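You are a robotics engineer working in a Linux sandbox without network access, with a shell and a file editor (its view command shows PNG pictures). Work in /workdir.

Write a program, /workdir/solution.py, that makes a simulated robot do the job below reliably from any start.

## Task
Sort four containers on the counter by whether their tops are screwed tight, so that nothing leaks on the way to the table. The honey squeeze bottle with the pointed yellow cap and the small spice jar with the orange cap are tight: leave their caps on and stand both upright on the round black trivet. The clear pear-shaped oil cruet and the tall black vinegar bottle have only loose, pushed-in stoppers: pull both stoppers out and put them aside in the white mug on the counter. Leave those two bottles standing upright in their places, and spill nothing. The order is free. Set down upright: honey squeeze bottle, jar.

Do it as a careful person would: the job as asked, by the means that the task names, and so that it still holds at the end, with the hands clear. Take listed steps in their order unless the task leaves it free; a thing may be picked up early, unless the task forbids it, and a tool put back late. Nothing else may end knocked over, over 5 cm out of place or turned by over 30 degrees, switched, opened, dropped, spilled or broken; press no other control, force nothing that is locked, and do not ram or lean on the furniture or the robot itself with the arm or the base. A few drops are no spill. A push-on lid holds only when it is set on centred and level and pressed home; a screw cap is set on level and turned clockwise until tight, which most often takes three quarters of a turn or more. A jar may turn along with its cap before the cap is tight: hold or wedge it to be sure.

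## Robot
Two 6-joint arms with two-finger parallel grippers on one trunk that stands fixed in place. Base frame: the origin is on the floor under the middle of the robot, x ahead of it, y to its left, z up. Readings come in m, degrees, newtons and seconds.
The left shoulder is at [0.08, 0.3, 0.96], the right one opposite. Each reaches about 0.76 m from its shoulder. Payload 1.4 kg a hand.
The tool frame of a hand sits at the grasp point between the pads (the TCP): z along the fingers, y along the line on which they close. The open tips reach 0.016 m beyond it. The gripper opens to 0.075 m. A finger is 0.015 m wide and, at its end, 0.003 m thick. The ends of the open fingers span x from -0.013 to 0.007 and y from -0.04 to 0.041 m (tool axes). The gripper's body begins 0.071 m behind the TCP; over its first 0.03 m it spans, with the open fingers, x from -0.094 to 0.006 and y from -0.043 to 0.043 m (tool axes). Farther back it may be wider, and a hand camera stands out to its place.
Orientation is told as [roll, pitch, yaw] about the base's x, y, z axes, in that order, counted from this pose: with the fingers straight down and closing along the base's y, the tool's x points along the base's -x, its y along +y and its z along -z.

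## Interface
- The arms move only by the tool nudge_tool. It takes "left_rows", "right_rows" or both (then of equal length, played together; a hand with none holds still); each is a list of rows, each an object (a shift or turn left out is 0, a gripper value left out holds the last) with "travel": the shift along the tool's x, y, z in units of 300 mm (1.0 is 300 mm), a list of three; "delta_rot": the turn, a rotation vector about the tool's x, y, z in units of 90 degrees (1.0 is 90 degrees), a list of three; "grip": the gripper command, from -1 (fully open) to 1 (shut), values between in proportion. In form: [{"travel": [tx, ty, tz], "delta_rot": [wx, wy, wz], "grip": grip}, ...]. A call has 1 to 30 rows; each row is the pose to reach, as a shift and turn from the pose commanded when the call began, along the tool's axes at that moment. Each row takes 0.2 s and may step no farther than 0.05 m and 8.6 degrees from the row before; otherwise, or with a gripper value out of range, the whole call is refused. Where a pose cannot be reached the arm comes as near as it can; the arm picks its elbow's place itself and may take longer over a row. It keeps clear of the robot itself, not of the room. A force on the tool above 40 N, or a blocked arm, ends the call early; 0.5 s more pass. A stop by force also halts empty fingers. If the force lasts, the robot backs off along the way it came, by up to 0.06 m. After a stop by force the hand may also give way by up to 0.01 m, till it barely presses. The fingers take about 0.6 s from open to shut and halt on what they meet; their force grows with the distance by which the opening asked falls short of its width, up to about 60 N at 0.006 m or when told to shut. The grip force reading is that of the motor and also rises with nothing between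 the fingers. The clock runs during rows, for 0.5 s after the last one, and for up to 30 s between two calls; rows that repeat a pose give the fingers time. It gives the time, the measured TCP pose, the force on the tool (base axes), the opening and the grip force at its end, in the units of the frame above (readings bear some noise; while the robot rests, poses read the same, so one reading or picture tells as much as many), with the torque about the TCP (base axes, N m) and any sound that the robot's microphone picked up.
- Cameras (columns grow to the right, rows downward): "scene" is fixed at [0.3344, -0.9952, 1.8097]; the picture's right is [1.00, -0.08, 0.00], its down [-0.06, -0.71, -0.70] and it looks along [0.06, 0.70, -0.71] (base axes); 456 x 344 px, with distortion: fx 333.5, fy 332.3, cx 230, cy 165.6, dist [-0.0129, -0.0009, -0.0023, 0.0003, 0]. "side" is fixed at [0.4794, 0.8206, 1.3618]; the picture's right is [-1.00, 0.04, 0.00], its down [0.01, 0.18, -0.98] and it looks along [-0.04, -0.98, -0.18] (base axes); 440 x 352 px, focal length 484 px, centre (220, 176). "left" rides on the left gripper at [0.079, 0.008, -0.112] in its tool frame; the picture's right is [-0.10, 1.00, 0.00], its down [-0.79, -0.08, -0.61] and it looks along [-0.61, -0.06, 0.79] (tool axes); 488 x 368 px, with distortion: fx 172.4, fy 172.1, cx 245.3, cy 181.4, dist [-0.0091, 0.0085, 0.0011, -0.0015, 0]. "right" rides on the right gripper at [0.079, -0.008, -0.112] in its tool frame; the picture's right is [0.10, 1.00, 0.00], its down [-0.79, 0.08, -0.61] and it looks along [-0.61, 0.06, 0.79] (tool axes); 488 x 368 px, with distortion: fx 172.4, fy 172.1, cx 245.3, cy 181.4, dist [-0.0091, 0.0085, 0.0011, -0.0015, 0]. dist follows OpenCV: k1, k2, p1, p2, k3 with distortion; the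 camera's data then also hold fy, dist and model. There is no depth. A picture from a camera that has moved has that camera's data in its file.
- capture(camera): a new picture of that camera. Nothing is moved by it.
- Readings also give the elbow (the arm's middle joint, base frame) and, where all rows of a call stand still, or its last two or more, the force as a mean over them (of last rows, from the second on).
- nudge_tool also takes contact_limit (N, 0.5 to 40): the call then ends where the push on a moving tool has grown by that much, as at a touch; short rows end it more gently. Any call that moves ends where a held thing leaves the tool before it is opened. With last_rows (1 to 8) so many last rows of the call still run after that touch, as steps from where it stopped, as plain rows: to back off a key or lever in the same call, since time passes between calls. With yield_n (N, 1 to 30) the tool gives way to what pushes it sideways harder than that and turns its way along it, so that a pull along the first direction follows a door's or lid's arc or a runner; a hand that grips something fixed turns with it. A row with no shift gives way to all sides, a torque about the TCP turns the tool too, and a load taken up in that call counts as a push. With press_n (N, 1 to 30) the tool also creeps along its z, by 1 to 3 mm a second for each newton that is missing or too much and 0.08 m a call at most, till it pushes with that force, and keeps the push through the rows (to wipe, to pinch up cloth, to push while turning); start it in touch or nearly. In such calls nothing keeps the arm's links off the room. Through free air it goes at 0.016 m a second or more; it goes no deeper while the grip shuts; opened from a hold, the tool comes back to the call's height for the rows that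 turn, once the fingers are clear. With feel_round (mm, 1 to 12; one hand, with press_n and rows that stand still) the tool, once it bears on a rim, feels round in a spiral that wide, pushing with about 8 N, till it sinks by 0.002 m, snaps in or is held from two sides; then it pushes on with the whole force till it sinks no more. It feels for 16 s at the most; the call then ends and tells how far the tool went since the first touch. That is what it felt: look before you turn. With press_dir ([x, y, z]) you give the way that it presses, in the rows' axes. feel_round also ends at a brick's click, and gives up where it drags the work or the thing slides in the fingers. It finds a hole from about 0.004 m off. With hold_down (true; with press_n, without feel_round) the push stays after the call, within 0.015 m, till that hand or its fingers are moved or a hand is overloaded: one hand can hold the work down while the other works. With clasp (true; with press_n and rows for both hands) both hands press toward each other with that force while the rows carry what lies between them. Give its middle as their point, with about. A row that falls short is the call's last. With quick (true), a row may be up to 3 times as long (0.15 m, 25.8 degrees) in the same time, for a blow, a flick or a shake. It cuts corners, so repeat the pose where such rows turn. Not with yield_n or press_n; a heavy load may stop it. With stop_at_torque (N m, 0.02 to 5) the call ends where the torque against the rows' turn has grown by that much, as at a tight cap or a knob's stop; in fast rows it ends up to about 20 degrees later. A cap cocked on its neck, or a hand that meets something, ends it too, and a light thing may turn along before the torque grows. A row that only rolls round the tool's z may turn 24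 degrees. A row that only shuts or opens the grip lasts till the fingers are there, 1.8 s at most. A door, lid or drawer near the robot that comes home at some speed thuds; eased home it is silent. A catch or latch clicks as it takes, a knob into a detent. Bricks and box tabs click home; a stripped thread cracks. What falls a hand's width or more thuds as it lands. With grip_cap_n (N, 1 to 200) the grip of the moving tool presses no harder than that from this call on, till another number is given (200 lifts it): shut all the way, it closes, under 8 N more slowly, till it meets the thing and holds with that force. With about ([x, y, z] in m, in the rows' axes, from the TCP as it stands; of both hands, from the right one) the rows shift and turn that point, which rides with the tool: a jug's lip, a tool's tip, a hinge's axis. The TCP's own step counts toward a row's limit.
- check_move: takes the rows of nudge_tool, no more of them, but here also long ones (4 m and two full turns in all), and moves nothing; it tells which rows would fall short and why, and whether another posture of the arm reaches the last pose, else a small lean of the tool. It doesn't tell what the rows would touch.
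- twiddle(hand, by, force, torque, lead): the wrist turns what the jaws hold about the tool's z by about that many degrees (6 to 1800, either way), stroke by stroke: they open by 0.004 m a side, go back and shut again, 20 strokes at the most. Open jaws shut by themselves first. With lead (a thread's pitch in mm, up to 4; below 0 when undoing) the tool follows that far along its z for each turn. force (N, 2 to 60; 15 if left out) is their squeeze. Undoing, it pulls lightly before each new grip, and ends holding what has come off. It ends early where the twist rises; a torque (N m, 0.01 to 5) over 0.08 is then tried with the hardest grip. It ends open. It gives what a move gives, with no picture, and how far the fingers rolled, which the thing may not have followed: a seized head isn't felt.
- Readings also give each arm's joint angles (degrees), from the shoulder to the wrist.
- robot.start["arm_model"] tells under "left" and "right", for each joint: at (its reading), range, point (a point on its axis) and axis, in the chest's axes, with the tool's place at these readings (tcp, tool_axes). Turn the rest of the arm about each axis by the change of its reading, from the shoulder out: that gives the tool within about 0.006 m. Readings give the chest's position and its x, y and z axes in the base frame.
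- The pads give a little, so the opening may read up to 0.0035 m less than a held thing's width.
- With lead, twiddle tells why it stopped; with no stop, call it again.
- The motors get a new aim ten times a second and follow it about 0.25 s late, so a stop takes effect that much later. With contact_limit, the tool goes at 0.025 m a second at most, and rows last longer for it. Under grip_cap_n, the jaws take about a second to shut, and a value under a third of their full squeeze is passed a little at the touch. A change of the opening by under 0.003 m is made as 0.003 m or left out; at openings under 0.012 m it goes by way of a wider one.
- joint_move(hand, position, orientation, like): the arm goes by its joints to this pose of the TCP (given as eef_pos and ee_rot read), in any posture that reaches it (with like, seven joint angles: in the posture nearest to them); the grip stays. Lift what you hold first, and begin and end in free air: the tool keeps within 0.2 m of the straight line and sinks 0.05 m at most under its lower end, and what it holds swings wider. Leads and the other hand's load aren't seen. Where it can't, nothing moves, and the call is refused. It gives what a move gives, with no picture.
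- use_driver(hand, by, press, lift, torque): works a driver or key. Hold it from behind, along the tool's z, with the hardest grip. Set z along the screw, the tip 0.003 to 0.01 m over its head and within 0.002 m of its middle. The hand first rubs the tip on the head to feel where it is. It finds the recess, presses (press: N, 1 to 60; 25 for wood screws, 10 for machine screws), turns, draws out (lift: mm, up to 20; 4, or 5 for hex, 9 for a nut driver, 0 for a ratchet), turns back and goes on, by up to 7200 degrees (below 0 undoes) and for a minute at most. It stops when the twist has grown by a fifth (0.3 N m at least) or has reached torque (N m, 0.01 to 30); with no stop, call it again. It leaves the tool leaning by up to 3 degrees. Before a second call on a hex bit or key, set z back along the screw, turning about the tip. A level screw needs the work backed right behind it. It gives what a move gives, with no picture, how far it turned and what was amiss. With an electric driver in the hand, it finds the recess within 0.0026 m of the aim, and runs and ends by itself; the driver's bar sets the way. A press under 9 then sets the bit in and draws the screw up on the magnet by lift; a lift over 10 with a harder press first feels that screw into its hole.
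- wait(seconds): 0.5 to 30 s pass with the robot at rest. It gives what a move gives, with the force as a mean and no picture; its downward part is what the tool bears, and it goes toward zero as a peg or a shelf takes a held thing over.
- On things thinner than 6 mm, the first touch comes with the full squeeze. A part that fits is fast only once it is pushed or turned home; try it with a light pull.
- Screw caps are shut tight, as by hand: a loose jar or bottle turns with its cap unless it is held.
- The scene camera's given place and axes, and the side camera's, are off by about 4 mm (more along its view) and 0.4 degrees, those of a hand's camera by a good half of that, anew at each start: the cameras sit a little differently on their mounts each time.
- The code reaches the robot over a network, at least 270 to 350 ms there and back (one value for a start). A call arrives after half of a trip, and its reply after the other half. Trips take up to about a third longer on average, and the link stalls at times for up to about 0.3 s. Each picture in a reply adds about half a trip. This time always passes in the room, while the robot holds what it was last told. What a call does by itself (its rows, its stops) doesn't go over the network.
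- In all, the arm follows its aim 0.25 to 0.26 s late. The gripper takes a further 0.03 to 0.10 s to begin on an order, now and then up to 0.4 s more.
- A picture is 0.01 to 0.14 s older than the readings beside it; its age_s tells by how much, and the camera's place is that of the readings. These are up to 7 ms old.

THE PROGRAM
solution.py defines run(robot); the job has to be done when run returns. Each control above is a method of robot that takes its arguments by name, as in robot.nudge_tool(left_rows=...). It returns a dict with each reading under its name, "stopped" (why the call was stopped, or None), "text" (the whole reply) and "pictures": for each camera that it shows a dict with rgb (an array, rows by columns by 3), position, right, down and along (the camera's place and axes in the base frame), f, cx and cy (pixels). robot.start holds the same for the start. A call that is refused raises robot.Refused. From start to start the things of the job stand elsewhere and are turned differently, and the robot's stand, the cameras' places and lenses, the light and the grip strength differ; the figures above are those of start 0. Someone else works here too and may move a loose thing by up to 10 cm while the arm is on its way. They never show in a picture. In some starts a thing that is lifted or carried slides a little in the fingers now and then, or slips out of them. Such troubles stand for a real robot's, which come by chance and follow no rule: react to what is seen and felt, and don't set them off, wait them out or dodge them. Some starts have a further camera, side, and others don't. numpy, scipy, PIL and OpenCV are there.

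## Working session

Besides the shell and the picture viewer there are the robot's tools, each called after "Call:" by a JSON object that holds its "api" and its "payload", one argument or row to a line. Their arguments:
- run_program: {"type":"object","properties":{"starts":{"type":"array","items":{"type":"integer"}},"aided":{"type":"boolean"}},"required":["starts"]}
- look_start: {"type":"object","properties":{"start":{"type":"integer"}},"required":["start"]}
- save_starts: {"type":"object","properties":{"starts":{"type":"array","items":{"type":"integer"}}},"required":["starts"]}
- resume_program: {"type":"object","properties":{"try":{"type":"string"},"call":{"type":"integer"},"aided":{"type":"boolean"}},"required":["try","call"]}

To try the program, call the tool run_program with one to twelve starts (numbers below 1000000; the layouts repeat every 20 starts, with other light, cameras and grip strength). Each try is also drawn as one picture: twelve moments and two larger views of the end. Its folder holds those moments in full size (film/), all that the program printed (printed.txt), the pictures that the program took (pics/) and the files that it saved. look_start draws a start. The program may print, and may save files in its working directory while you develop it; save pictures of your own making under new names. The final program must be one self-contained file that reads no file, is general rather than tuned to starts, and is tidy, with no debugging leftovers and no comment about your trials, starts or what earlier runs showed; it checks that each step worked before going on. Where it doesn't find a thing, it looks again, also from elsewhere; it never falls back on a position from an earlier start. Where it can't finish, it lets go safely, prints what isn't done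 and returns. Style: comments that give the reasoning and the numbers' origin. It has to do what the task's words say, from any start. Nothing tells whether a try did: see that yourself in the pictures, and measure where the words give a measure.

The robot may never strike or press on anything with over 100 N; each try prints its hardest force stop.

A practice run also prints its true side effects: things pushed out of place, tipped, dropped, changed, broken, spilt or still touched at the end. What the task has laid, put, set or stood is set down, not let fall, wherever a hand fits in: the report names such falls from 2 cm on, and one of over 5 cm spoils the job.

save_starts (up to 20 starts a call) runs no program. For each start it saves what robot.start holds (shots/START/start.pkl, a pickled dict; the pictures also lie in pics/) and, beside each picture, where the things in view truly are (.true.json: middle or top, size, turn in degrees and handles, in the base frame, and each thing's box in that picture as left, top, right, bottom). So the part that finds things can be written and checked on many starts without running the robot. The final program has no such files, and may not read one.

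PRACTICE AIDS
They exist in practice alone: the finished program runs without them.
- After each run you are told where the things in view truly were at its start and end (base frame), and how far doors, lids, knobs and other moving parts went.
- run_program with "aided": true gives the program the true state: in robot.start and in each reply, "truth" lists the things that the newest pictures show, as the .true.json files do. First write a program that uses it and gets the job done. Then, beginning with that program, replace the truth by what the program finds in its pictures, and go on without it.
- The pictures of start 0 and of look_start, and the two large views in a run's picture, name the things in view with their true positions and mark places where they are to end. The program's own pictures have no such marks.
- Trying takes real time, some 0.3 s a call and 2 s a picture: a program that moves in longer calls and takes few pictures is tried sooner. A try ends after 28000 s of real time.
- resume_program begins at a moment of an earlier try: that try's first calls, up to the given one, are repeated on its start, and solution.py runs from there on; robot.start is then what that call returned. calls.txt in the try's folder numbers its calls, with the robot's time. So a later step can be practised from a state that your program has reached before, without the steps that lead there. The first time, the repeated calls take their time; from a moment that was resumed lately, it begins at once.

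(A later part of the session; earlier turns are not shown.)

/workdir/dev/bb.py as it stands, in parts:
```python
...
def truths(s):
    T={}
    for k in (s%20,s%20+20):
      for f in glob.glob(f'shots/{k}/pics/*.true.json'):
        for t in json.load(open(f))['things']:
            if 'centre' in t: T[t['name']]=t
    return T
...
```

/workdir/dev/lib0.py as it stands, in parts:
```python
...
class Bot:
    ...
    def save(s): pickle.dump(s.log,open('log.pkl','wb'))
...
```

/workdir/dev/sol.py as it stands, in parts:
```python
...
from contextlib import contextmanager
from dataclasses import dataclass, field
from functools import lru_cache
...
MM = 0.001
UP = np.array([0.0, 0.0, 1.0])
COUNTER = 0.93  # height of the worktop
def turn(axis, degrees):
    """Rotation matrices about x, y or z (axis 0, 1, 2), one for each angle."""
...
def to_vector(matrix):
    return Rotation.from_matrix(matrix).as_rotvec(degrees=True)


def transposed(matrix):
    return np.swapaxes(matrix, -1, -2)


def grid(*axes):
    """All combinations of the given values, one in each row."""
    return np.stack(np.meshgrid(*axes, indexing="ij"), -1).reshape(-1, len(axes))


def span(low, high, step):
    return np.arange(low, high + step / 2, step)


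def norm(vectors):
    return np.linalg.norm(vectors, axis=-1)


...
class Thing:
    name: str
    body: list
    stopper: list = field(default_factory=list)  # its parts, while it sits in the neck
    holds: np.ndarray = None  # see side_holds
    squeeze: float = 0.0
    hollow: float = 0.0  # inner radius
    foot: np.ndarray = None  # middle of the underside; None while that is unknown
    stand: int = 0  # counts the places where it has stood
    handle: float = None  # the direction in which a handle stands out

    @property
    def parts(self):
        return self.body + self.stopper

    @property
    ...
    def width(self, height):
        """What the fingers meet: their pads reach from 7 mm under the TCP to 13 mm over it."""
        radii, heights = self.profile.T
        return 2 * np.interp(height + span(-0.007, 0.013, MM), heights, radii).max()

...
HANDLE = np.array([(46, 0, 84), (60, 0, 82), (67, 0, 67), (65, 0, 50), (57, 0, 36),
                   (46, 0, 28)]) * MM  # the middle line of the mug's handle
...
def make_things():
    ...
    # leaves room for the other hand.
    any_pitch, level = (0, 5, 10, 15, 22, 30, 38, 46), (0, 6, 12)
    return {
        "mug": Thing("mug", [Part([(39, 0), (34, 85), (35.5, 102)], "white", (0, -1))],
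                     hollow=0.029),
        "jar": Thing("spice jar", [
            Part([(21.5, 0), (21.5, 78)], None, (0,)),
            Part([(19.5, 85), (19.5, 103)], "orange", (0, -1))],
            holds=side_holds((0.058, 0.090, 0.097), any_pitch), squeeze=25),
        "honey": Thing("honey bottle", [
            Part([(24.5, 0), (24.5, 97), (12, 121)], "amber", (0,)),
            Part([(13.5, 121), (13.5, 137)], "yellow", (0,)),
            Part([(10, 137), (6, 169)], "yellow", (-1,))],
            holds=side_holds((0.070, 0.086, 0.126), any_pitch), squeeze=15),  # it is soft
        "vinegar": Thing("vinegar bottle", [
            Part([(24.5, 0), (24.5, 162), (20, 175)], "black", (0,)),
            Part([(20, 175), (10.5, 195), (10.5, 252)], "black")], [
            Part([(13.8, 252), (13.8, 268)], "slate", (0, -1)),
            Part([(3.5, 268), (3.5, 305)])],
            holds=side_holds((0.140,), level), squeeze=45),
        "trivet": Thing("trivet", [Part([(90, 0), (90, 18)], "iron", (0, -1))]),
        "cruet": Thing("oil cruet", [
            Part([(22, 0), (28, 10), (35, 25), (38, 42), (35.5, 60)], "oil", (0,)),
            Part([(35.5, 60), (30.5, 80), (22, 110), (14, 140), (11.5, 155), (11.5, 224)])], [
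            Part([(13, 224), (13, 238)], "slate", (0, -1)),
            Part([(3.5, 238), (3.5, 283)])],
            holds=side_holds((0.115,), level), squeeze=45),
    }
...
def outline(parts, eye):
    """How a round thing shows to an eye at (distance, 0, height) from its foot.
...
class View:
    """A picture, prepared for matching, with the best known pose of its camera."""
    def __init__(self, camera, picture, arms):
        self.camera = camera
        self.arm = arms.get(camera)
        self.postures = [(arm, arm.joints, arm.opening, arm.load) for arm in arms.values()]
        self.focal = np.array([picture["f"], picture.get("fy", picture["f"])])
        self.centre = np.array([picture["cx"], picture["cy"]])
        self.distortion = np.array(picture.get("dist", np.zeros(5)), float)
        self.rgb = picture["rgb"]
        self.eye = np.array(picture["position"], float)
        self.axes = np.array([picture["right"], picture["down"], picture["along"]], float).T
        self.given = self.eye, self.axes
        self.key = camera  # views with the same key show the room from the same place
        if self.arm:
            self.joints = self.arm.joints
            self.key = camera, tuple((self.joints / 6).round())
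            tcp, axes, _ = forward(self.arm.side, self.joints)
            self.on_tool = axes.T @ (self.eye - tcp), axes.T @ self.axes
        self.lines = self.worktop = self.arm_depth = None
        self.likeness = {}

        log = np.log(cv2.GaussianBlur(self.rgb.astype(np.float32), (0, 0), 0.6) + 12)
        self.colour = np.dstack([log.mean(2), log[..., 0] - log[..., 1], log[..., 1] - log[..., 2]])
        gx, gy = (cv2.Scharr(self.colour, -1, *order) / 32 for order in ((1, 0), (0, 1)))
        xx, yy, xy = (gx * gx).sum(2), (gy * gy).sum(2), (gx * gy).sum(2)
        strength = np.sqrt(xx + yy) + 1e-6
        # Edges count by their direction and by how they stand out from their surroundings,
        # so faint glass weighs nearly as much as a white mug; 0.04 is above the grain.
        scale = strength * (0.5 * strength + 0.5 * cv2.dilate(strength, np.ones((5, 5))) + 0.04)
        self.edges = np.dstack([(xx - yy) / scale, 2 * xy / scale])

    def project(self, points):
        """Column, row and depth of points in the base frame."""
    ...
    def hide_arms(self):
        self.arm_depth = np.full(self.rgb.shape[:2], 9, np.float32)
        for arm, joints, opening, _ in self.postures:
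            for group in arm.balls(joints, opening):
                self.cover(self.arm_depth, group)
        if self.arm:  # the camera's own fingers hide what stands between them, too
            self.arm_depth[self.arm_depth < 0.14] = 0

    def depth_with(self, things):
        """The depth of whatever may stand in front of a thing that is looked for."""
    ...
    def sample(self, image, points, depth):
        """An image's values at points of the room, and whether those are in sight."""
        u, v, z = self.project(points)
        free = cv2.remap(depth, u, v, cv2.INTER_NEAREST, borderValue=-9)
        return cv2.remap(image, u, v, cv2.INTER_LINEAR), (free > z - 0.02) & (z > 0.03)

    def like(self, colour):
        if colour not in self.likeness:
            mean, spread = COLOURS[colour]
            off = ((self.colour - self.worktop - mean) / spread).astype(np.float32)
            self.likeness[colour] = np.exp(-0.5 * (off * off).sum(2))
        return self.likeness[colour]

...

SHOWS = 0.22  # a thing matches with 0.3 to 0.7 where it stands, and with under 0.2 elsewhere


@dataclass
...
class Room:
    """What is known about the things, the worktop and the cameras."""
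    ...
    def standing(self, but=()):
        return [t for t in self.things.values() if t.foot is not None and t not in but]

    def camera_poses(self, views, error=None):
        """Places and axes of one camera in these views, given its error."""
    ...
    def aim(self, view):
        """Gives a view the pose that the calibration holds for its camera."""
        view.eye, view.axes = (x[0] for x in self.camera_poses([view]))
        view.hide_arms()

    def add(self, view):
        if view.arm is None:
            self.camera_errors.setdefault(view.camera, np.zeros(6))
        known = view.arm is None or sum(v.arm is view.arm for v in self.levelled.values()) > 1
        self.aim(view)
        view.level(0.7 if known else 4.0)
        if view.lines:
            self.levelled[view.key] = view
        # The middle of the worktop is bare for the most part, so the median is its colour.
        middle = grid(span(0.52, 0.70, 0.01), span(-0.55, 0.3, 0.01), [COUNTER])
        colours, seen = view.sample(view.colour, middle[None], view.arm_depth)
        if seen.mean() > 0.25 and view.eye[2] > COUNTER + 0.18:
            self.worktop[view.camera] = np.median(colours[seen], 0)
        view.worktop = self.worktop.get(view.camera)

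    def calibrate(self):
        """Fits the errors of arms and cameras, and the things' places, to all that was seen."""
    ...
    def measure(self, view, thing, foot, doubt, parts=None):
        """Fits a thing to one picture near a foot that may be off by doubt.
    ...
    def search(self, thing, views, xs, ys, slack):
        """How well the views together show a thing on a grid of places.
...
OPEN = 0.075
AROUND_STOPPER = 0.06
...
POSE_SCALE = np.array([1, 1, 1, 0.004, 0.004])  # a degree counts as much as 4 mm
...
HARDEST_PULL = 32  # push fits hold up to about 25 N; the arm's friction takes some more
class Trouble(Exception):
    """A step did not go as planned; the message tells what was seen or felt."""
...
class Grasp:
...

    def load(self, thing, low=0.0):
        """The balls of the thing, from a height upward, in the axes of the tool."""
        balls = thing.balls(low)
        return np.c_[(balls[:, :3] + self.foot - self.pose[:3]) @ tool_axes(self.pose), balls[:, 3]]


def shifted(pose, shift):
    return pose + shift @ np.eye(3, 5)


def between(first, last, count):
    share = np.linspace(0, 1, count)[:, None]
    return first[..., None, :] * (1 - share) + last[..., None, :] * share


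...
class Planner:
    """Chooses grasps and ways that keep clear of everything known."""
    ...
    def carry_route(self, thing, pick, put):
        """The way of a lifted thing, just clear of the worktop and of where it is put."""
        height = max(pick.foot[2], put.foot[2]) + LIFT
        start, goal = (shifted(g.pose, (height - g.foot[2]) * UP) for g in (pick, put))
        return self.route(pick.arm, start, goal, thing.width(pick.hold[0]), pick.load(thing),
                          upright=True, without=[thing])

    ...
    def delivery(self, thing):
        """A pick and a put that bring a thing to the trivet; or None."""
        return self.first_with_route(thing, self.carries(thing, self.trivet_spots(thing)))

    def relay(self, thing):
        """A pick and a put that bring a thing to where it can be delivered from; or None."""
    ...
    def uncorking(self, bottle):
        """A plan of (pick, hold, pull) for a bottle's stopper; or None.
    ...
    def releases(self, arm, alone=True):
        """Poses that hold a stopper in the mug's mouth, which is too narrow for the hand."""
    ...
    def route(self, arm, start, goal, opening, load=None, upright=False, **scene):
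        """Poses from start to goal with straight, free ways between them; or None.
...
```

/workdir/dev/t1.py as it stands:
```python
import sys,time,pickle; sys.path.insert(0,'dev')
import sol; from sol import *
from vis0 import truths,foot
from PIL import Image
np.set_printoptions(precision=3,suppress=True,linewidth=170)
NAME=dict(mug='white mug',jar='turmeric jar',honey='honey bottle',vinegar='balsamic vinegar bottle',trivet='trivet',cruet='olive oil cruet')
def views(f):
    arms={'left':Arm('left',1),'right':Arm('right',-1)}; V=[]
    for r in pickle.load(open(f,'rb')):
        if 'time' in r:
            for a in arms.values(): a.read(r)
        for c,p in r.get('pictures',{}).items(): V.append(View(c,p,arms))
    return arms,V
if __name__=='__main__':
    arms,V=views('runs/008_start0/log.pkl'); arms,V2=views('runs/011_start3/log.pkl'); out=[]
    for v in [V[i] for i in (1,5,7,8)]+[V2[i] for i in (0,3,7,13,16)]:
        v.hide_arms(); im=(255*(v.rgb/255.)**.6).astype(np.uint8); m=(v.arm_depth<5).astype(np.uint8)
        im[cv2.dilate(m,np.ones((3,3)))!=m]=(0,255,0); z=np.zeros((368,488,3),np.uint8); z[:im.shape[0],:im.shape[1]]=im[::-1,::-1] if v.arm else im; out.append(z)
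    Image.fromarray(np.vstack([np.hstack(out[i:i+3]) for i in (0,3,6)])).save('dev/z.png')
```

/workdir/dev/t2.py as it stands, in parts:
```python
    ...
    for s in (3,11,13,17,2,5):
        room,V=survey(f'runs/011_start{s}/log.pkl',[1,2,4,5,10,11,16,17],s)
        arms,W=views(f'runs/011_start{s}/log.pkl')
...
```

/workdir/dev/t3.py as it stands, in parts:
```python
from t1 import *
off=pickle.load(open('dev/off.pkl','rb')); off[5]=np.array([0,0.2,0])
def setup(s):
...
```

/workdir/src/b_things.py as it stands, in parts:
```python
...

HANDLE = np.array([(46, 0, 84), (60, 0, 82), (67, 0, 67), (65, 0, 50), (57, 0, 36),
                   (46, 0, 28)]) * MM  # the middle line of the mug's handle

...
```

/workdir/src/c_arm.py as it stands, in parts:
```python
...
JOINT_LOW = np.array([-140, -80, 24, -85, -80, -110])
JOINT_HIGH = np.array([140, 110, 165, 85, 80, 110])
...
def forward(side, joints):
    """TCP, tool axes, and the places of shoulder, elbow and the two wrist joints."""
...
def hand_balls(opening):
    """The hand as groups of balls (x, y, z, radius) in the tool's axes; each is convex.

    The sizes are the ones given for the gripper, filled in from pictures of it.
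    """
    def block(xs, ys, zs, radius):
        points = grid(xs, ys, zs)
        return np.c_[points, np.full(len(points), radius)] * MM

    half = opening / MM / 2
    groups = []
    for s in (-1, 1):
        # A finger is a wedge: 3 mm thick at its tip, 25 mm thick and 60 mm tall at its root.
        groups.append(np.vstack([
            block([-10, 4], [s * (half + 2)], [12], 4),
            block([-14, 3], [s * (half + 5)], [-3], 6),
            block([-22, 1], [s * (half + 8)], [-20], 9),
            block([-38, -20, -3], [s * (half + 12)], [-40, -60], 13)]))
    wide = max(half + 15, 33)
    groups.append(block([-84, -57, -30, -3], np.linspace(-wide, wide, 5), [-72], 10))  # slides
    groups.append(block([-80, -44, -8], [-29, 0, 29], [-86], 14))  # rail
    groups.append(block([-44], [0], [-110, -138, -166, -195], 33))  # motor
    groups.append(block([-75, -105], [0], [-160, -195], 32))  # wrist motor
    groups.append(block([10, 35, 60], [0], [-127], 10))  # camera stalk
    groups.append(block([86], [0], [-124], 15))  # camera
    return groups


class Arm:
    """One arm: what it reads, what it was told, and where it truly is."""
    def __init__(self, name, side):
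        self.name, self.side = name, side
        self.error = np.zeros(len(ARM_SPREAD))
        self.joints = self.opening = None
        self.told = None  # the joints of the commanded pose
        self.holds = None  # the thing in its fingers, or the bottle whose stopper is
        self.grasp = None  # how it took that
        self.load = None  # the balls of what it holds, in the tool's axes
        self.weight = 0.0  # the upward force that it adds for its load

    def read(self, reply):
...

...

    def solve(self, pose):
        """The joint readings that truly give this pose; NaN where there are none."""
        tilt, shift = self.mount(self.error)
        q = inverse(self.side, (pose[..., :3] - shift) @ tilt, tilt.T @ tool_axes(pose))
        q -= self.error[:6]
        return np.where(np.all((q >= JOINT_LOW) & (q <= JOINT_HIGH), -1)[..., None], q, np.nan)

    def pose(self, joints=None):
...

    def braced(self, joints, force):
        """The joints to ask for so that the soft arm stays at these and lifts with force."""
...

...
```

```bash
cd /workdir; cat > src/g_drive.py <<'E'
# ---------------------------------------------------------------------------- moving

BRISK, GENTLE = 0.022, 0.009  # mean step of a row: in free air; with a load or near things


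class Driver:
    """Takes the arms through true poses, and keeps their readings."""

    def __init__(self, robot):
        self.robot = robot
        self.arms = {"left": Arm("left", 1), "right": Arm("right", -1)}
        for arm in self.arms.values():
            arm.read(robot.start)
            arm.told = arm.joints

    def nudge(self, rows, **options):
        """One call of the robot; Trouble if that ends early."""
        try:
            reply = self.robot.nudge_tool(
                **{arm.name + "_rows": its for arm, its in rows.items()}, **options)
        except self.robot.Refused as refusal:
            raise Trouble(f"a move was refused: {refusal}") from None
        for arm in self.arms.values():
            arm.read(reply)
        if reply["stopped"] or "out of reach" in reply["text"]:
            for arm in rows:  # the robot now holds the measured pose
                arm.told = arm.joints
            raise Trouble(reply["stopped"] or "a pose was out of reach")

    def play(self, tables):
        """Plays a table of joint angles for each arm that is to move, a row at a time."""
        tables = {arm: np.vstack([arm.told, table]) for arm, table in tables.items()}
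        while True:  # a row may step 0.05 m and 8.6 degrees, so longer ones are halved
            poses = {arm: forward(arm.side, table)[:2] for arm, table in tables.items()}
            long = np.flatnonzero(np.any([
                (norm(np.diff(tcp, axis=0)) > 0.048)
                | (norm(to_vector(transposed(axes[:-1]) @ axes[1:])) > 8.3)
                for tcp, axes in poses.values()], 0))
            if not len(long):
                break
            tables = {arm: np.insert(table, long + 1, (table[long] + table[long + 1]) / 2, 0)
                      for arm, table in tables.items()}
        count = len(next(iter(tables.values())))
        for part in np.array_split(np.arange(1, count), (count + 28) // 30):
            rows, now = {}, part[0] - 1
            for arm, (tcp, axes) in poses.items():
                rows[arm] = [{"travel": ((tcp[i] - tcp[now]) @ axes[now] / 0.3).tolist(),
                              "delta_rot": (to_vector(axes[now].T @ axes[i]) / 90).tolist()}
                             for i in part]
            self.nudge(rows)
            for arm, table in tables.items():
                arm.told = table[part[-1]]

    def move(self, arm, way, pace):
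        """Follows straight legs through poses, easing in and out so the arm doesn't swing."""
        for first, last in zip(way, way[1:]):
            count = int(np.clip(norm((last - first) * POSE_SCALE) / pace + 2, 2, 29))
            share = (1 - np.cos(np.pi * np.r_[np.arange(1, count + 1) / count, 1]))[:, None] / 2
            joints = arm.solve(first + share * (last - first), slack=5)
            if np.isnan(joints).any():
                raise Trouble(f"the {arm.name} arm can't reach a pose on its way")
            self.play({arm: arm.braced(joints, arm.weight)})

    def settle(self, arm, pose):
        """Friction leaves the joints a little short; asking for that much more makes it up."""
        wanted = arm.solve(pose, slack=5)
        for _ in range(4):
            miss = arm.pose() - pose
            if norm(miss[:3]) < 0.0015 and norm(miss[3:]) < 1.2:
                return
            if norm(miss[:3]) > 0.03 or np.isnan(wanted).any():
                raise Trouble(f"the {arm.name} hand stays {norm(miss[:3]) / MM:.0f} mm off its aim")
            self.play({arm: [arm.told + wanted - arm.joints] * 2})

    def weigh(self, arm, pose):
        """Learns the weight of a load from how far the hand hangs off the pose it was told."""
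        for _ in range(3):
            sag = pose[2] - arm.pose()[2]
            if abs(sag) < 0.003:
                return
            give = arm.pose(arm.braced(arm.joints, 1.0))[2] - arm.pose()[2]  # metres a newton
            arm.weight += sag / give
            self.move(arm, [pose, pose], GENTLE)

    def relax(self, *arms):
        """Tells arms to be where they are, which takes off all push and pull."""
        for arm in arms:
            arm.weight = 0.0
        self.play({arm: between(arm.told, arm.joints, 5)[1:] for arm in arms})

    def grip(self, arm, opening, force=None):
        options = {"grip_cap_n": force} if force else {}
        self.nudge({arm: [{"grip": 1 - 2 * min(opening / OPEN, 1)}] * 3}, **options)


E
cat > src/h_look.py <<'E'
# --------------------------------------------------------------------------- looking

FAR_MOVE = 0.13  # someone may move a thing by 0.1 m


class Lookout:
    """Takes pictures, and keeps the room up to date with them."""

    def __init__(self, robot, room):
        self.robot, self.room = robot, room
        self.fixed = [camera for camera in robot.start["pictures"] if camera not in room.arms]

    def view(self, camera, picture=None):
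        picture = picture or self.robot.capture(camera=camera)["pictures"][camera]
        view = View(camera, picture, self.room.arms)
        self.room.add(view)
        return view

    def loose(self):
        """The things that stand free of both hands."""
        return self.room.standing(but=[arm.holds for arm in self.room.arms.values()
                                       if not arm.has_stopper])

    def find(self, views, things):
        """Looks for things all over the worktop; one that doesn't show stays unknown."""
        room = self.room
        for view in views:
            room.aim(view)
        xs, ys = span(0.36, 0.86, 0.004), span(-0.75, 0.55, 0.004)  # all that an arm reaches
        for thing in things:
            # Until three things have been sighted, the cameras disagree by a centimetre.
            rough = len(room.standing()) < 3
            feet, match, _ = room.search(thing, views, xs, ys, 2 if rough else 1)
            if match.max() > FAINT:
                room.put(thing, feet[match.argmax()])
                if rough and len(room.standing()) == 3:
                    room.sight(views, room.standing(), 0.018)
        room.sight(views, self.loose(), 0.008)

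    def find_edge(self, views):
        """Just under the worktop, the cupboards' wood shows up to its front edge."""
        xs = span(0.25, 0.60, 0.003)
        points = grid(xs, span(-0.5, 0.5, 0.01), [COUNTER - 0.03]).reshape(len(xs), -1, 3)
        wood, sight = np.zeros((2, len(xs)))
        for view in views:
            if view.arm:
                likeness, seen = view.sample(view.like("wood"), points, view.arm_depth)
                wood += ((likeness > 0.2) & seen).sum(1)
                sight += seen.sum(1)
        edge = xs[np.argmax(np.cumsum((wood - 0.3 * sight) / (sight + 20)))]
        self.room.edge = min([edge] + [t.foot[0] - t.radius for t in self.room.standing()])

    def find_handle(self, views):
        """In a wrong direction, some camera sees worktop where the handle would be."""
        mug = self.room.things["mug"]
        angles = span(0, 355, 5)
        points = mug.foot + HANDLE[1:-1] @ transposed(turn(2, angles))
        white = np.zeros(len(angles))
        for view in views:
            depth = view.depth_with(self.room.standing(but=[mug]))
            likeness, seen = view.sample(view.like("white"), points, depth)
            white += np.where(seen, np.minimum(likeness, 0.3), 0.2).mean(1)
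        mug.handle = angles[np.convolve(np.tile(white, 3), [1, 2, 1], "same")[72:144].argmax()]

    def showing(self, thing, views, foot):
        """The best match of a thing right around a foot, and how much is in sight there."""
        near = span(-0.006, 0.006, 0.0015)
        _, match, sight = self.room.search(thing, views, foot[0] + near, foot[1] + near, 1)
        return match.max(), sight[match.argmax()]

    def follow(self, views):
        """Notes which things stand elsewhere than they did, and returns them."""
        room, moved = self.room, []
        for thing in self.loose():
            around = span(-FAR_MOVE, FAR_MOVE, 0.004)
            feet, match, _ = room.search(thing, views, thing.foot[0] + around,
                                         thing.foot[1] + around, 1)
            best = feet[match.argmax()]
            if norm(best - thing.foot) > 0.012:
                here, sight = self.showing(thing, views, thing.foot)
                there, _ = self.showing(thing, views, best)
                # Where its place is hidden, only a clear match elsewhere counts.
                if there > max(here + 0.06, FAINT if sight > 0.6 else SHOWS + 0.05):
                    room.put(thing, best)
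                    moved.append(thing)
        return moved

    def look(self, *arms):
        """Looks with these hands and the fixed cameras; returns the views and what has moved."""
        views = [self.view(camera) for camera in [arm.name for arm in arms] + self.fixed]
        moved = self.follow(views)
        self.room.sight(views, self.loose(), 0.008)
        if self.room.things["mug"] in moved:
            self.find_handle(views)
        return views, moved

    def locate(self, view, thing, foot, parts=None):
        """Where a hand's own picture puts a thing that is expected at foot; or None.

        What is left of the arm's error cancels between this picture and the next short move.
        """
        result = self.room.measure(view, thing, foot, 0.008, parts)
        if not result or result[3] < FAINT:
            return None
        doubt = np.diag([0.004, 0.004, 0.002]) ** 2
        noise = result[1] + np.eye(3) * MM ** 2
        return foot + doubt @ np.linalg.solve(doubt + noise, result[0] - foot)


E
cat > src/i_job.py <<'E'
# --------------------------------------------------------------------------- the job

# From here a hand's camera sees the whole worktop, and the hand is short of its edge.
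FOLDED = np.array([0.0, -35, 85, 80, 0, 0])


def home(arm):
    return np.array([0.29, 0.3 * arm.side, 1.18, 0, 48])


class Job:
    def __init__(self, robot):
        self.robot = robot
        self.driver = Driver(robot)
        self.arms = list(self.driver.arms.values())
        self.room = Room(self.driver.arms)
        self.things = self.room.things
        self.planner = Planner(self.room)
        self.lookout = Lookout(robot, self.room)

    def survey(self):
        """Finds the things from two places of each hand, and calibrates the arms."""
        lookout, driver = self.lookout, self.driver
        first = [lookout.view(arm.name, self.robot.start["pictures"][arm.name]) for arm in self.arms]
        for arm in self.arms:
            driver.grip(arm, 0)
        driver.play({arm: between(arm.joints, FOLDED, 16) for arm in self.arms})
        views = [lookout.view(arm.name) for arm in self.arms]
        self.room.calibrate()
        for arm in self.arms:
            inward = np.array([0.31, 0.09 * arm.side, 1.15, 0, 40])
            driver.move(arm, [arm.pose(), inward], BRISK)
            views.append(lookout.view(arm.name))
            driver.move(arm, [inward, home(arm)], BRISK)
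        views += [lookout.view(camera) for camera in lookout.fixed]
        self.room.calibrate()
        lookout.find(views, self.things.values())
        for view in first:
            self.room.aim(view)
        lookout.find_edge(first + views)
        lookout.find_handle(views)

    def travel(self, arm, goal, **scene):
        way = self.planner.route(arm, arm.pose(), goal, arm.opening, arm.load, **scene)
        if way is None:
            raise Trouble(f"the {arm.name} hand has no free way")
        self.driver.move(arm, way, BRISK)

    def go_home(self, arm, **scene):
        self.travel(arm, home(arm), **scene)

    def look_out(self, arm):
        """The hand's view of a room in which nothing has moved."""
        views, moved = self.lookout.look(arm)
        if moved:
            raise Trouble(f"the {moved[0].name} stands elsewhere now")
        return views[0]

    def reach(self, thing, grasp, opening, parts=None):
        """Brings the open fingers around a thing; returns the grasp as it came out."""
        arm, planned = grasp.arm, grasp
        self.driver.grip(arm, opening)
        self.travel(arm, grasp.before, target=thing)
        for near in (False, True):
            foot = self.lookout.locate(self.look_out(arm), thing, thing.foot, parts)
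            if foot is None and not near:
                raise Trouble(f"the {arm.name} hand doesn't see the {thing.name} before it")
            grasp = grasp if foot is None else planned.at(foot)
            if norm(grasp.foot - planned.foot) > 0.015:
                raise Trouble(f"the {thing.name} isn't where it was expected")
            if not near:
                self.driver.move(arm, [arm.pose(), grasp.before, grasp.pose], GENTLE)
            self.driver.settle(arm, grasp.pose)
        return grasp

    def take(self, thing, pick):
        """Grips a standing thing; returns the grasp as it came out."""
        arm = pick.arm
        pick = self.reach(thing, pick, OPEN)
        self.driver.grip(arm, 0, thing.squeeze)
        arm.holds, arm.grasp, arm.load = thing, pick, pick.load(thing)
        self.check_hold(arm, thing.width(pick.hold[0]))
        return pick

    @staticmethod
    def check_hold(arm, width):
        if not -0.006 < arm.opening - width < 0.004:  # the pads give by up to 3.5 mm
            raise Trouble(f"the {arm.name} fingers are {arm.opening / MM:.0f} mm apart, "
                          f"not {width / MM:.0f} mm")

    def carry(self, thing, pick, put):
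        """Lifts a gripped thing and stands it down elsewhere, still gripped."""
        arm, driver = pick.arm, self.driver
        way = self.planner.carry_route(thing, pick, put)
        if way is None:
            raise Trouble(f"there is no free way for the {thing.name}")
        arm.weight = thing.weight
        driver.move(arm, [pick.pose, way[0]], GENTLE)
        driver.weigh(arm, way[0])
        for leg in zip(way, way[1:]):
            driver.move(arm, leg, GENTLE)
            self.check_hold(arm, thing.width(pick.hold[0]))
        self.room.put(thing, put.foot + (way[-1][2] - put.pose[2]) * UP)
        self.look_out(arm)
        driver.settle(arm, way[-1])
        driver.move(arm, [way[-1], put.pose], GENTLE)
        # With its weight no longer made up for, only a thing that stands keeps the hand up.
        arm.weight = -1.0
        driver.move(arm, [put.pose, put.pose], GENTLE)
        if arm.pose()[2] < put.pose[2] - 0.010:
            raise Trouble(f"the {thing.name} meets nothing to stand on")
        driver.relax(arm)
        self.room.put(thing, put.foot + (arm.pose() - put.pose)[:3] * [1, 1, 0])
        arm.grasp = put

    def let_go(self, arm):
        thing, grasp = arm.holds, arm.grasp
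        self.driver.grip(arm, 2 * thing.radius + 0.02)
        arm.holds = arm.grasp = arm.load = None
        self.driver.move(arm, [arm.pose(), grasp.before], GENTLE)
        self.lookout.look(arm)
        self.go_home(arm, target=thing)

    def deliver(self, thing):
        plan = self.planner.delivery(thing) or self.planner.relay(thing)
        if not plan:
            raise Trouble(f"no hand can bring the {thing.name} to the trivet")
        pick, put = plan
        self.carry(thing, self.take(thing, pick), put)
        self.let_go(pick.arm)

    def pull(self, bottle, holder, grasp):
        """Pulls the stopper out of a bottle that the other hand holds."""
        puller, driver = grasp.arm, self.driver
        collar = bottle.stopper[0].profile
        grasp = self.reach(bottle, grasp, AROUND_STOPPER, bottle.parts[1:])
        driver.grip(puller, 0, 60)
        self.check_hold(puller, 2 * collar[0, 0])
        stances = {arm: arm.joints for arm in self.arms}
        for force in span(6, HARDEST_PULL, 2):
            driver.play({holder: [holder.braced(stances[holder], 1 - force)] * 3,
                         puller: [puller.braced(stances[puller], force)] * 3})
            if puller.pose()[2] > grasp.pose[2] + 0.04:
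                break
        driver.relax(holder, puller)
        self.check_hold(puller, 2 * collar[0, 0])
        puller.holds, puller.has_stopper = bottle, True
        puller.load = grasp.load(bottle, collar[0, 1])
        bottle.stopper = []
        holder.load = holder.grasp.load(bottle)

    def stow(self, arm):
        """Lets the stopper down into the mug."""
        mug, driver = self.things["mug"], self.driver
        for release in self.planner.releases(arm, alone=False)[:4]:
            above = shifted(release, 0.04 * UP)
            way = self.planner.route(arm, arm.pose(), above, arm.opening, arm.load)
            if way is not None:
                break
        else:
            return False
        driver.move(arm, way, BRISK)
        planned = mug.foot
        foot = self.lookout.locate(self.look_out(arm), mug, mug.foot)
        release = shifted(release, (mug.foot if foot is None else foot) - planned)
        driver.move(arm, [arm.pose(), release], GENTLE)
        driver.settle(arm, release)
        driver.grip(arm, 0.036)
        arm.holds = arm.load = None
        arm.has_stopper = False
        driver.move(arm, [release, above], GENTLE)
        self.go_home(arm, target=mug)
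        return True

    def uncork(self, bottle):
        plan = self.planner.uncorking(bottle)
        if not plan:
            raise Trouble(f"the hands can't both reach the {bottle.name}")
        pick, hold, pull = plan
        holder, in_place = pick.arm, pick is hold
        pick = self.take(bottle, pick)
        if not in_place:
            self.carry(bottle, pick, hold)
        self.pull(bottle, holder, pull)
        stowed = self.stow(pull.arm)
        if not in_place:
            self.carry(bottle, hold, pick)
        self.let_go(holder)
        if not stowed and not self.stow(pull.arm):
            raise Trouble("there is no free way to the mug")

    def run(self):
        self.survey()
        for name in ("vinegar", "cruet"):
            self.uncork(self.things[name])
            self.lookout.look(*self.arms)
        for name in ("honey", "jar"):
            self.deliver(self.things[name])
            self.lookout.look(*self.arms)
            if self.things[name].foot[2] < COUNTER + 0.01:
                self.deliver(self.things[name])


def run(robot):
    try:
        Job(robot).run()
    except Trouble as trouble:
        print("Not done:", trouble)
E
python - <<'E'
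p='src/c_arm.py'; s=open(p).read()
s=s.replace('''        self.grasp = None  # how it took that
''','''        self.has_stopper = False
        self.grasp = None  # how it took that
''')
s=s.replace('''    def solve(self, pose):
        """The joint readings that truly give this pose; NaN where there are none."""''','''    def solve(self, pose, slack=0):
        """The joint readings that truly give this pose; NaN where there are none.

        Plans keep the joints in their ranges; a move may take some degrees of slack.
        """''')
s=s.replace('''        return np.where(np.all((q >= JOINT_LOW) & (q <= JOINT_HIGH), -1)[..., None], q, np.nan)''','''        fit = (q >= JOINT_LOW - slack) & (q <= JOINT_HIGH + 0.5 * slack)
        return np.where(fit.all(-1, keepdims=True), q, np.nan)''')
open(p,'w').write(s)
p='src/b_things.py'; s=open(p).read()
s=s.replace('''    squeeze: float = 0.0
''','''    squeeze: float = 0.0
    weight: float = 0.0  # a first guess; the arm weighs it when it lifts
''')
s=s.replace("any_pitch), squeeze=25)","any_pitch), squeeze=25, weight=1.0)").replace("squeeze=15),  # it is soft","squeeze=15, weight=2.0),").replace("squeeze=45)","squeeze=45, weight=3.0)")
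open(p,'w').write(s)
p='src/e_room.py'; s=open(p).read()
s=s.replace('''SHOWS = 0.22  # a thing matches with 0.3 to 0.7 where it stands, and with under 0.2 elsewhere
''','''SHOWS = 0.22  # a thing matches with 0.3 to 0.7 where it stands, and with under 0.2 elsewhere
FAINT = 0.16  # the glass cruet may match as little as this
''')
s=s.replace('''        view.eye, view.axes = (x[0] for x in self.camera_poses([view]))
        view.hide_arms()
''','''        view.eye, view.axes = (x[0] for x in self.camera_poses([view]))
        view.hide_arms()
        if view.worktop is None:
            view.worktop = self.worktop.get(view.camera)
''')
s=s.replace('''            self.worktop[view.camera] = np.median(colours[seen], 0)
        view.worktop = self.worktop.get(view.camera)
''','''            view.worktop = self.worktop[view.camera] = np.median(colours[seen], 0)
''')
open(p,'w').write(s)
p='src/f_plan.py'; s=open(p).read()
s=s.replace('''    def load(self, thing, low=0.0):''','''    def at(self, foot):
        """The same grasp of a thing that stands a little elsewhere."""
        return replace(self, foot=foot, pose=shifted(self.pose, foot - self.foot),
                       before=shifted(self.before, foot - self.foot))

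    def load(self, thing, low=0.0):''')
open(p,'w').write(s)
p='src/a_head.py'; s=open(p).read()
s=s.replace("import dataclass, field","import dataclass, field, replace")
open(p,'w').write(s)
E
cat > dev/tail.py <<'E'


# ---- dev only
import pickle as _pk, time as _tm, traceback as _tb
_NAME=dict(mug='white mug',jar='turmeric jar',honey='honey bottle',vinegar='balsamic vinegar bottle',trivet='trivet',cruet='olive oil cruet')
_LOG=[]; _TXT=[]
def _note(*a): _TXT.append(' '.join(str(x) for x in a))
class _Proxy:
    def __init__(s,r): s._r=r; s.start=r.start; s.Refused=r.Refused; _LOG.append(('start',{},r.start))
    def __getattr__(s,k):
        f=getattr(s._r,k)
        def g(**kw):
            r=f(**kw); _LOG.append((k,kw,r))
            ex=[l for l in r['text'].split('\n') if l and not l.startswith(('left_','right_','chest','time','left joints','right joints','taken'))]
            if ex: _note('  !!',len(_LOG)-1,ex)
            return r
        return g
def _trace(cls,name,after=None):
    f=getattr(cls,name)
    def g(self,*a,**k):
        d=[getattr(x,'name',None) or (f'{x.arm.name[0]} h{x.hold[0]*1000:.0f} y{x.pose[3]:.0f} p{x.pose[4]:.0f} m{x.merit*1000:.0f}' if isinstance(x,Grasp) else '') for x in a]
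        if not after: _note(f'[{len(_LOG)-1}] {name}',*d)
        r=f(self,*a,**k)
        if after: after(self,r,*a)
        return r
    setattr(cls,name,g)
def _truth(n):
    T={}
    for _,_,r in _LOG[-n:]:
        for t in r.get('truth',[]) or []:
            if 'centre' in t: T[t['name']]=t
    return T
def _foot(T,k):
    t=T.get(_NAME[k])
    if not t: return None
    p=np.array([*t['centre'][:2],t['foot_top_z'][0]])
    if k=='mug': p[:2]+=0.017*np.array([np.cos(np.radians(t['yaw'])),np.sin(np.radians(t['yaw']))])
    return p
def _errs(room,n):
    T=_truth(n); out=[]
    for k,t in room.things.items():
        p=_foot(T,k)
        if t.foot is None: out.append(k+' ?')
        elif p is not None: out.append(f"{k[:3]} {np.round((t.foot-p)*1000).astype(int).tolist()}"+(f" TILT{T[_NAME[k]]['tilt']}" if T[_NAME[k]]['tilt'] else ''))
    return ' '.join(out).replace(', ',',')
def _a_look(s,r,*a): _note(f'   look[{len(_LOG)-1}]',[t.name for t in r[1]] or '',_errs(s.room,len(r[0])))
def _a_locate(s,r,v,t,f,p=None): _note('   locate',t.name,None if r is None else np.round((r-f)*1000,1))
def _a_move(s,r,arm,way,pace): _note(f'   move[{len(_LOG)-1}]',arm.name[0],len(way)-1,np.round(way[-1][:3],3),np.round(way[-1][3:]),'miss',np.round((arm.pose()-way[-1])*[1e3,1e3,1e3,1,1],1),f'w{arm.weight:.2f} o{arm.opening*1000:.1f}')
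def _a_settle(s,r,arm,pose): _note(f'   settle[{len(_LOG)-1}]',np.round((arm.pose()-pose)*[1e3,1e3,1e3,1,1],1))
def _a_grip(s,r,arm,o,f=None): _note(f'   grip[{len(_LOG)-1}]',arm.name[0],o,f,'->',arm.opening)
def _a_survey(s,r): _note('survey',_errs(s.room,8),'edge',round(s.room.edge,3),'handle',s.things['mug'].handle,(_truth(8).get('white mug',{}).get('yaw',0)+180)%360)
for _n in [n for n in vars(Job) if n in ('take','carry','let_go','deliver','pull','stow','uncork','recover','put_back','fetch','stand_down','raise_up','set_aside')]: _trace(Job,_n)
_trace(Job,'survey',_a_survey); _trace(Lookout,'look',_a_look); _trace(Lookout,'locate',_a_locate)
_trace(Driver,'move',_a_move); _trace(Driver,'settle',_a_settle); _trace(Driver,'grip',_a_grip)
_run=run
def run(robot):
    import builtins; np.set_printoptions(suppress=True,linewidth=200); pr=builtins.print; t0=_tm.time()
    def both(*a,**k): _note('PRINT',*a); pr(*a,**k)
    builtins.print=both
    try: _run(_Proxy(robot))
    except Exception: _note(_tb.format_exc()); pr(_tb.format_exc()[-700:])
    finally:
        builtins.print=pr
        _note('calls',len(_LOG),'real',round(_tm.time()-t0),'cpu',round(_tm.process_time()))
        open('trace.txt','w').write('\n'.join(_TXT)+'\n'); _pk.dump(_LOG,open('log.pkl','wb'))
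E
cat > dev/dev.sh <<'E'
#!/bin/bash
cd /workdir; dev/mk.sh; cat dev/sol.py dev/tail.py > solution.py; python -c "import solution"
E
chmod +x dev/dev.sh; dev/dev.sh
cat > dev/t5.py <<'E'
from t1 import *
off=pickle.load(open('dev/off.pkl','rb')); off[5]=np.array([0,0.2,0])
class R: start={'pictures':{}}
for s in (3,11,13,17,2,5):
    arms,V=views(f'runs/011_start{s}/log.pkl'); V=[V[i] for i in [1,2,4,5,10,11,16,17]]; room=Room(arms); T=truths(s); lo=Lookout(R,room)
    for v in V: room.add(v)
    room.calibrate(); lo.find(V[2:],room.things.values())
    for v in V[:2]: room.aim(v)
    lo.find_edge(V); lo.find_handle(V[2:])
    print(s,room.edge,0.355+off[s][0],room.things['mug'].handle,(T['white mug']['yaw']+180)%360,[t.name for t in lo.follow(V[2:])])
E
python dev/t5.py
```

```text
3 0.3550000000000001 0.355 175.0 69.0 []
11 0.5080000000000002 0.505 50.0 41.0 []
13 0.4600000000000002 0.45500000000000007 180.0 155.0 []
17 0.5080000000000002 0.505 170.0 161.0 []
2 0.4570000000000002 0.45500000000000007 165.0 41.0 []
5 0.3550000000000001 0.355 205.0 204.0 []
```

```bash
cd /workdir; cat > dev/t6.py <<'E'
from t1 import *
class R: start={'pictures':{}}
rows=[]
for s in (3,13,2):
    arms,V=views(f'runs/011_start{s}/log.pkl'); V=[V[i] for i in [1,2,4,5,10,11,16,17]]; room=Room(arms); T=truths(s); lo=Lookout(R,room)
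    for v in V: room.add(v)
    room.calibrate(); lo.find(V[2:],room.things.values()); mug=room.things['mug']; row=[]
    for v in V[2:]:
        u,w,z=v.project(mug.foot+0.05*UP); k=v.focal[0]/z*0.09; M=np.array([[120/k,0,120-u*120/k],[0,120/k,120-w*120/k]])
        im=cv2.warpAffine((255*(v.rgb/255.)**.7).astype(np.uint8),M,(240,240),flags=cv2.INTER_LINEAR)
        a,b,_=v.project(mug.foot+HANDLE@turn(2,T['white mug']['yaw']+180).T)
        for p in np.c_[a,b,np.ones(len(a))]@M.T: cv2.circle(im,tuple(p.round().astype(int).tolist()),2,(255,0,0),-1)
        row.append(im[::-1,::-1] if v.arm else im)
    rows.append(np.hstack(row))
Image.fromarray(np.vstack(rows)).save('dev/z.png')
E
python dev/t6.py
```

```text
(no output)
```

View /workdir/dev/z.png

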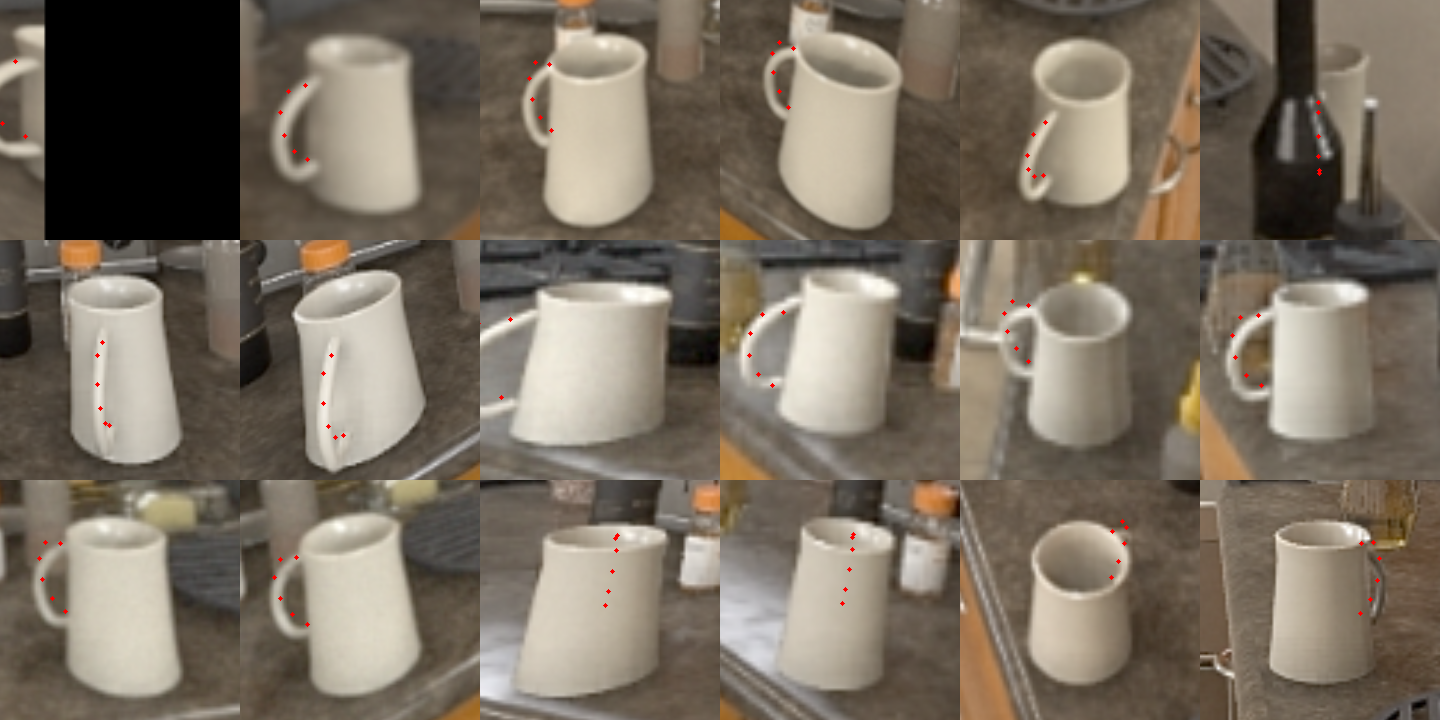

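```bash
cd /workdir; python - <<'E'
p='src/b_things.py'; s=open(p).read()
s=s.replace('''[(46, 0, 84), (60, 0, 82), (67, 0, 67), (65, 0, 50), (57, 0, 36),
                   (46, 0, 28)]''','''[(46, 0, 80), (60, 0, 76), (68, 0, 61), (67, 0, 44), (59, 0, 29),
                   (47, 0, 22)]''')
open(p,'w').write(s)
p='src/h_look.py'; s=open(p).read()
a=s.index('    def find_handle'); b=s.index('    def showing')
s=s[:a]+'''    def find_handle(self, views):
        """The direction in which something white stands out from the mug's outline."""
        mug = self.room.things["mug"]
        angles = span(0, 355, 5)
        points = mug.foot + HANDLE[1:-1] @ transposed(turn(2, angles))
        white = np.zeros(len(angles))
        for view in views:
            bare = np.where(view.depth_with(self.room.standing()) > 5, 9, 0).astype(np.float32)
            likeness, seen = view.sample(view.like("white"), points, bare)
            white += ((np.minimum(likeness, 0.4) - 0.12) * seen).sum(1)
        mug.handle = angles[np.argmax(np.roll(white, 1) + 2 * white + np.roll(white, -1))]

'''+s[b:]
open(p,'w').write(s)
E
dev/dev.sh; python dev/t5.py
```

```text
3 0.3550000000000001 0.355 70.0 69.0 []
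11 0.5080000000000002 0.505 50.0 41.0 []
13 0.4600000000000002 0.45500000000000007 150.0 155.0 []
17 0.5080000000000002 0.505 160.0 161.0 []
2 0.4570000000000002 0.45500000000000007 185.0 41.0 []
5 0.3550000000000001 0.355 200.0 204.0 []
```

```bash
cd /workdir; cat > dev/t6.py <<'E'
from t1 import *
class R: start={'pictures':{}}
for s in (2,):
    arms,V=views(f'runs/011_start{s}/log.pkl'); V=[V[i] for i in [1,2,4,5,10,11,16,17]]; room=Room(arms); T=truths(s); lo=Lookout(R,room)
    for v in V: room.add(v)
    room.calibrate(); lo.find(V[2:],room.things.values()); mug=room.things['mug']; row=[]
    points = mug.foot + HANDLE[1:-1] @ transposed(turn(2, np.array([35,41,47,185])))
    for view in V[2:]:
        bare = np.where(view.depth_with(room.standing()) > 5, 9, 0).astype(np.float32)
        l,seen=view.sample(view.like("white"), points, bare); c,_=view.sample(view.colour,points,bare)
        print(view.camera,np.round(np.where(seen,l,-1),2).tolist(),(c[1,1]-view.worktop).round(2))
E
python dev/t6.py
```

```text
left [[-1.0, -1.0, 0.23000000417232513, 0.009999999776482582], [-1.0, -1.0, 0.7400000095367432, 0.3499999940395355], [-1.0, -1.0, 0.8399999737739563, 0.6800000071525574], [-1.0, 0.15000000596046448, 0.49000000953674316, 0.8899999856948853]] [ 0.68 -0.04 -0.04]
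left [[-1.0, 0.7300000190734863, 0.14000000059604645, 0.009999999776482582], [-1.0, 0.6299999952316284, 0.7599999904632568, 0.5699999928474426], [0.41999998688697815, 0.25999999046325684, 0.699999988079071, 0.6499999761581421], [-1.0, -1.0, -1.0, -1.0]] [ 0.78 -0.08 -0.09]
right [[-1.0, -1.0, -1.0, -1.0], [-1.0, -1.0, -1.0, -1.0], [-1.0, -1.0, -1.0, -1.0], [0.25, 0.1599999964237213, 0.05000000074505806, 0.029999999329447746]] [ 0.94 -0.07 -0.04]
right [[-1.0, -1.0, -1.0, -1.0], [-1.0, -1.0, -1.0, -1.0], [-1.0, -1.0, -1.0, -1.0], [0.28999999165534973, 0.03999999910593033, 0.009999999776482582, 0.15000000596046448]] [ 0.99 -0.06 -0.04]
scene [[0.07000000029802322, 0.15000000596046448, 0.10999999940395355, -1.0], [0.0, 0.36000001430511475, -1.0, -1.0], [0.009999999776482582, 0.18000000715255737, -1.0, -1.0], [0.30000001192092896, 0.30000001192092896, 0.2800000011920929, 0.3499999940395355]] [ 0.47 -0.01 -0.02]
side [[-1.0, 0.009999999776482582, 0.009999999776482582, 0.15000000596046448], [-1.0, 0.029999999329447746, 0.12999999523162842, -1.0], [-1.0, 0.019999999552965164, -1.0, -1.0], [0.15000000596046448, 0.25999999046325684, 0.3700000047683716, 0.20000000298023224]] [ 0.   -0.    0.01]
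```

```bash
cd /workdir; sed -i 's/white += ((np.minimum(likeness, 0.4) - 0.12) \* seen).sum(1)/white += ((likeness - 0.27) * seen).sum(1)/' src/h_look.py; dev/dev.sh; python dev/t5.py
```

```text
3 0.3550000000000001 0.355 70.0 69.0 []
11 0.5080000000000002 0.505 50.0 41.0 []
13 0.4600000000000002 0.45500000000000007 165.0 155.0 []
17 0.5080000000000002 0.505 165.0 161.0 []
2 0.4570000000000002 0.45500000000000007 45.0 41.0 []
5 0.3550000000000001 0.355 195.0 204.0 []
```

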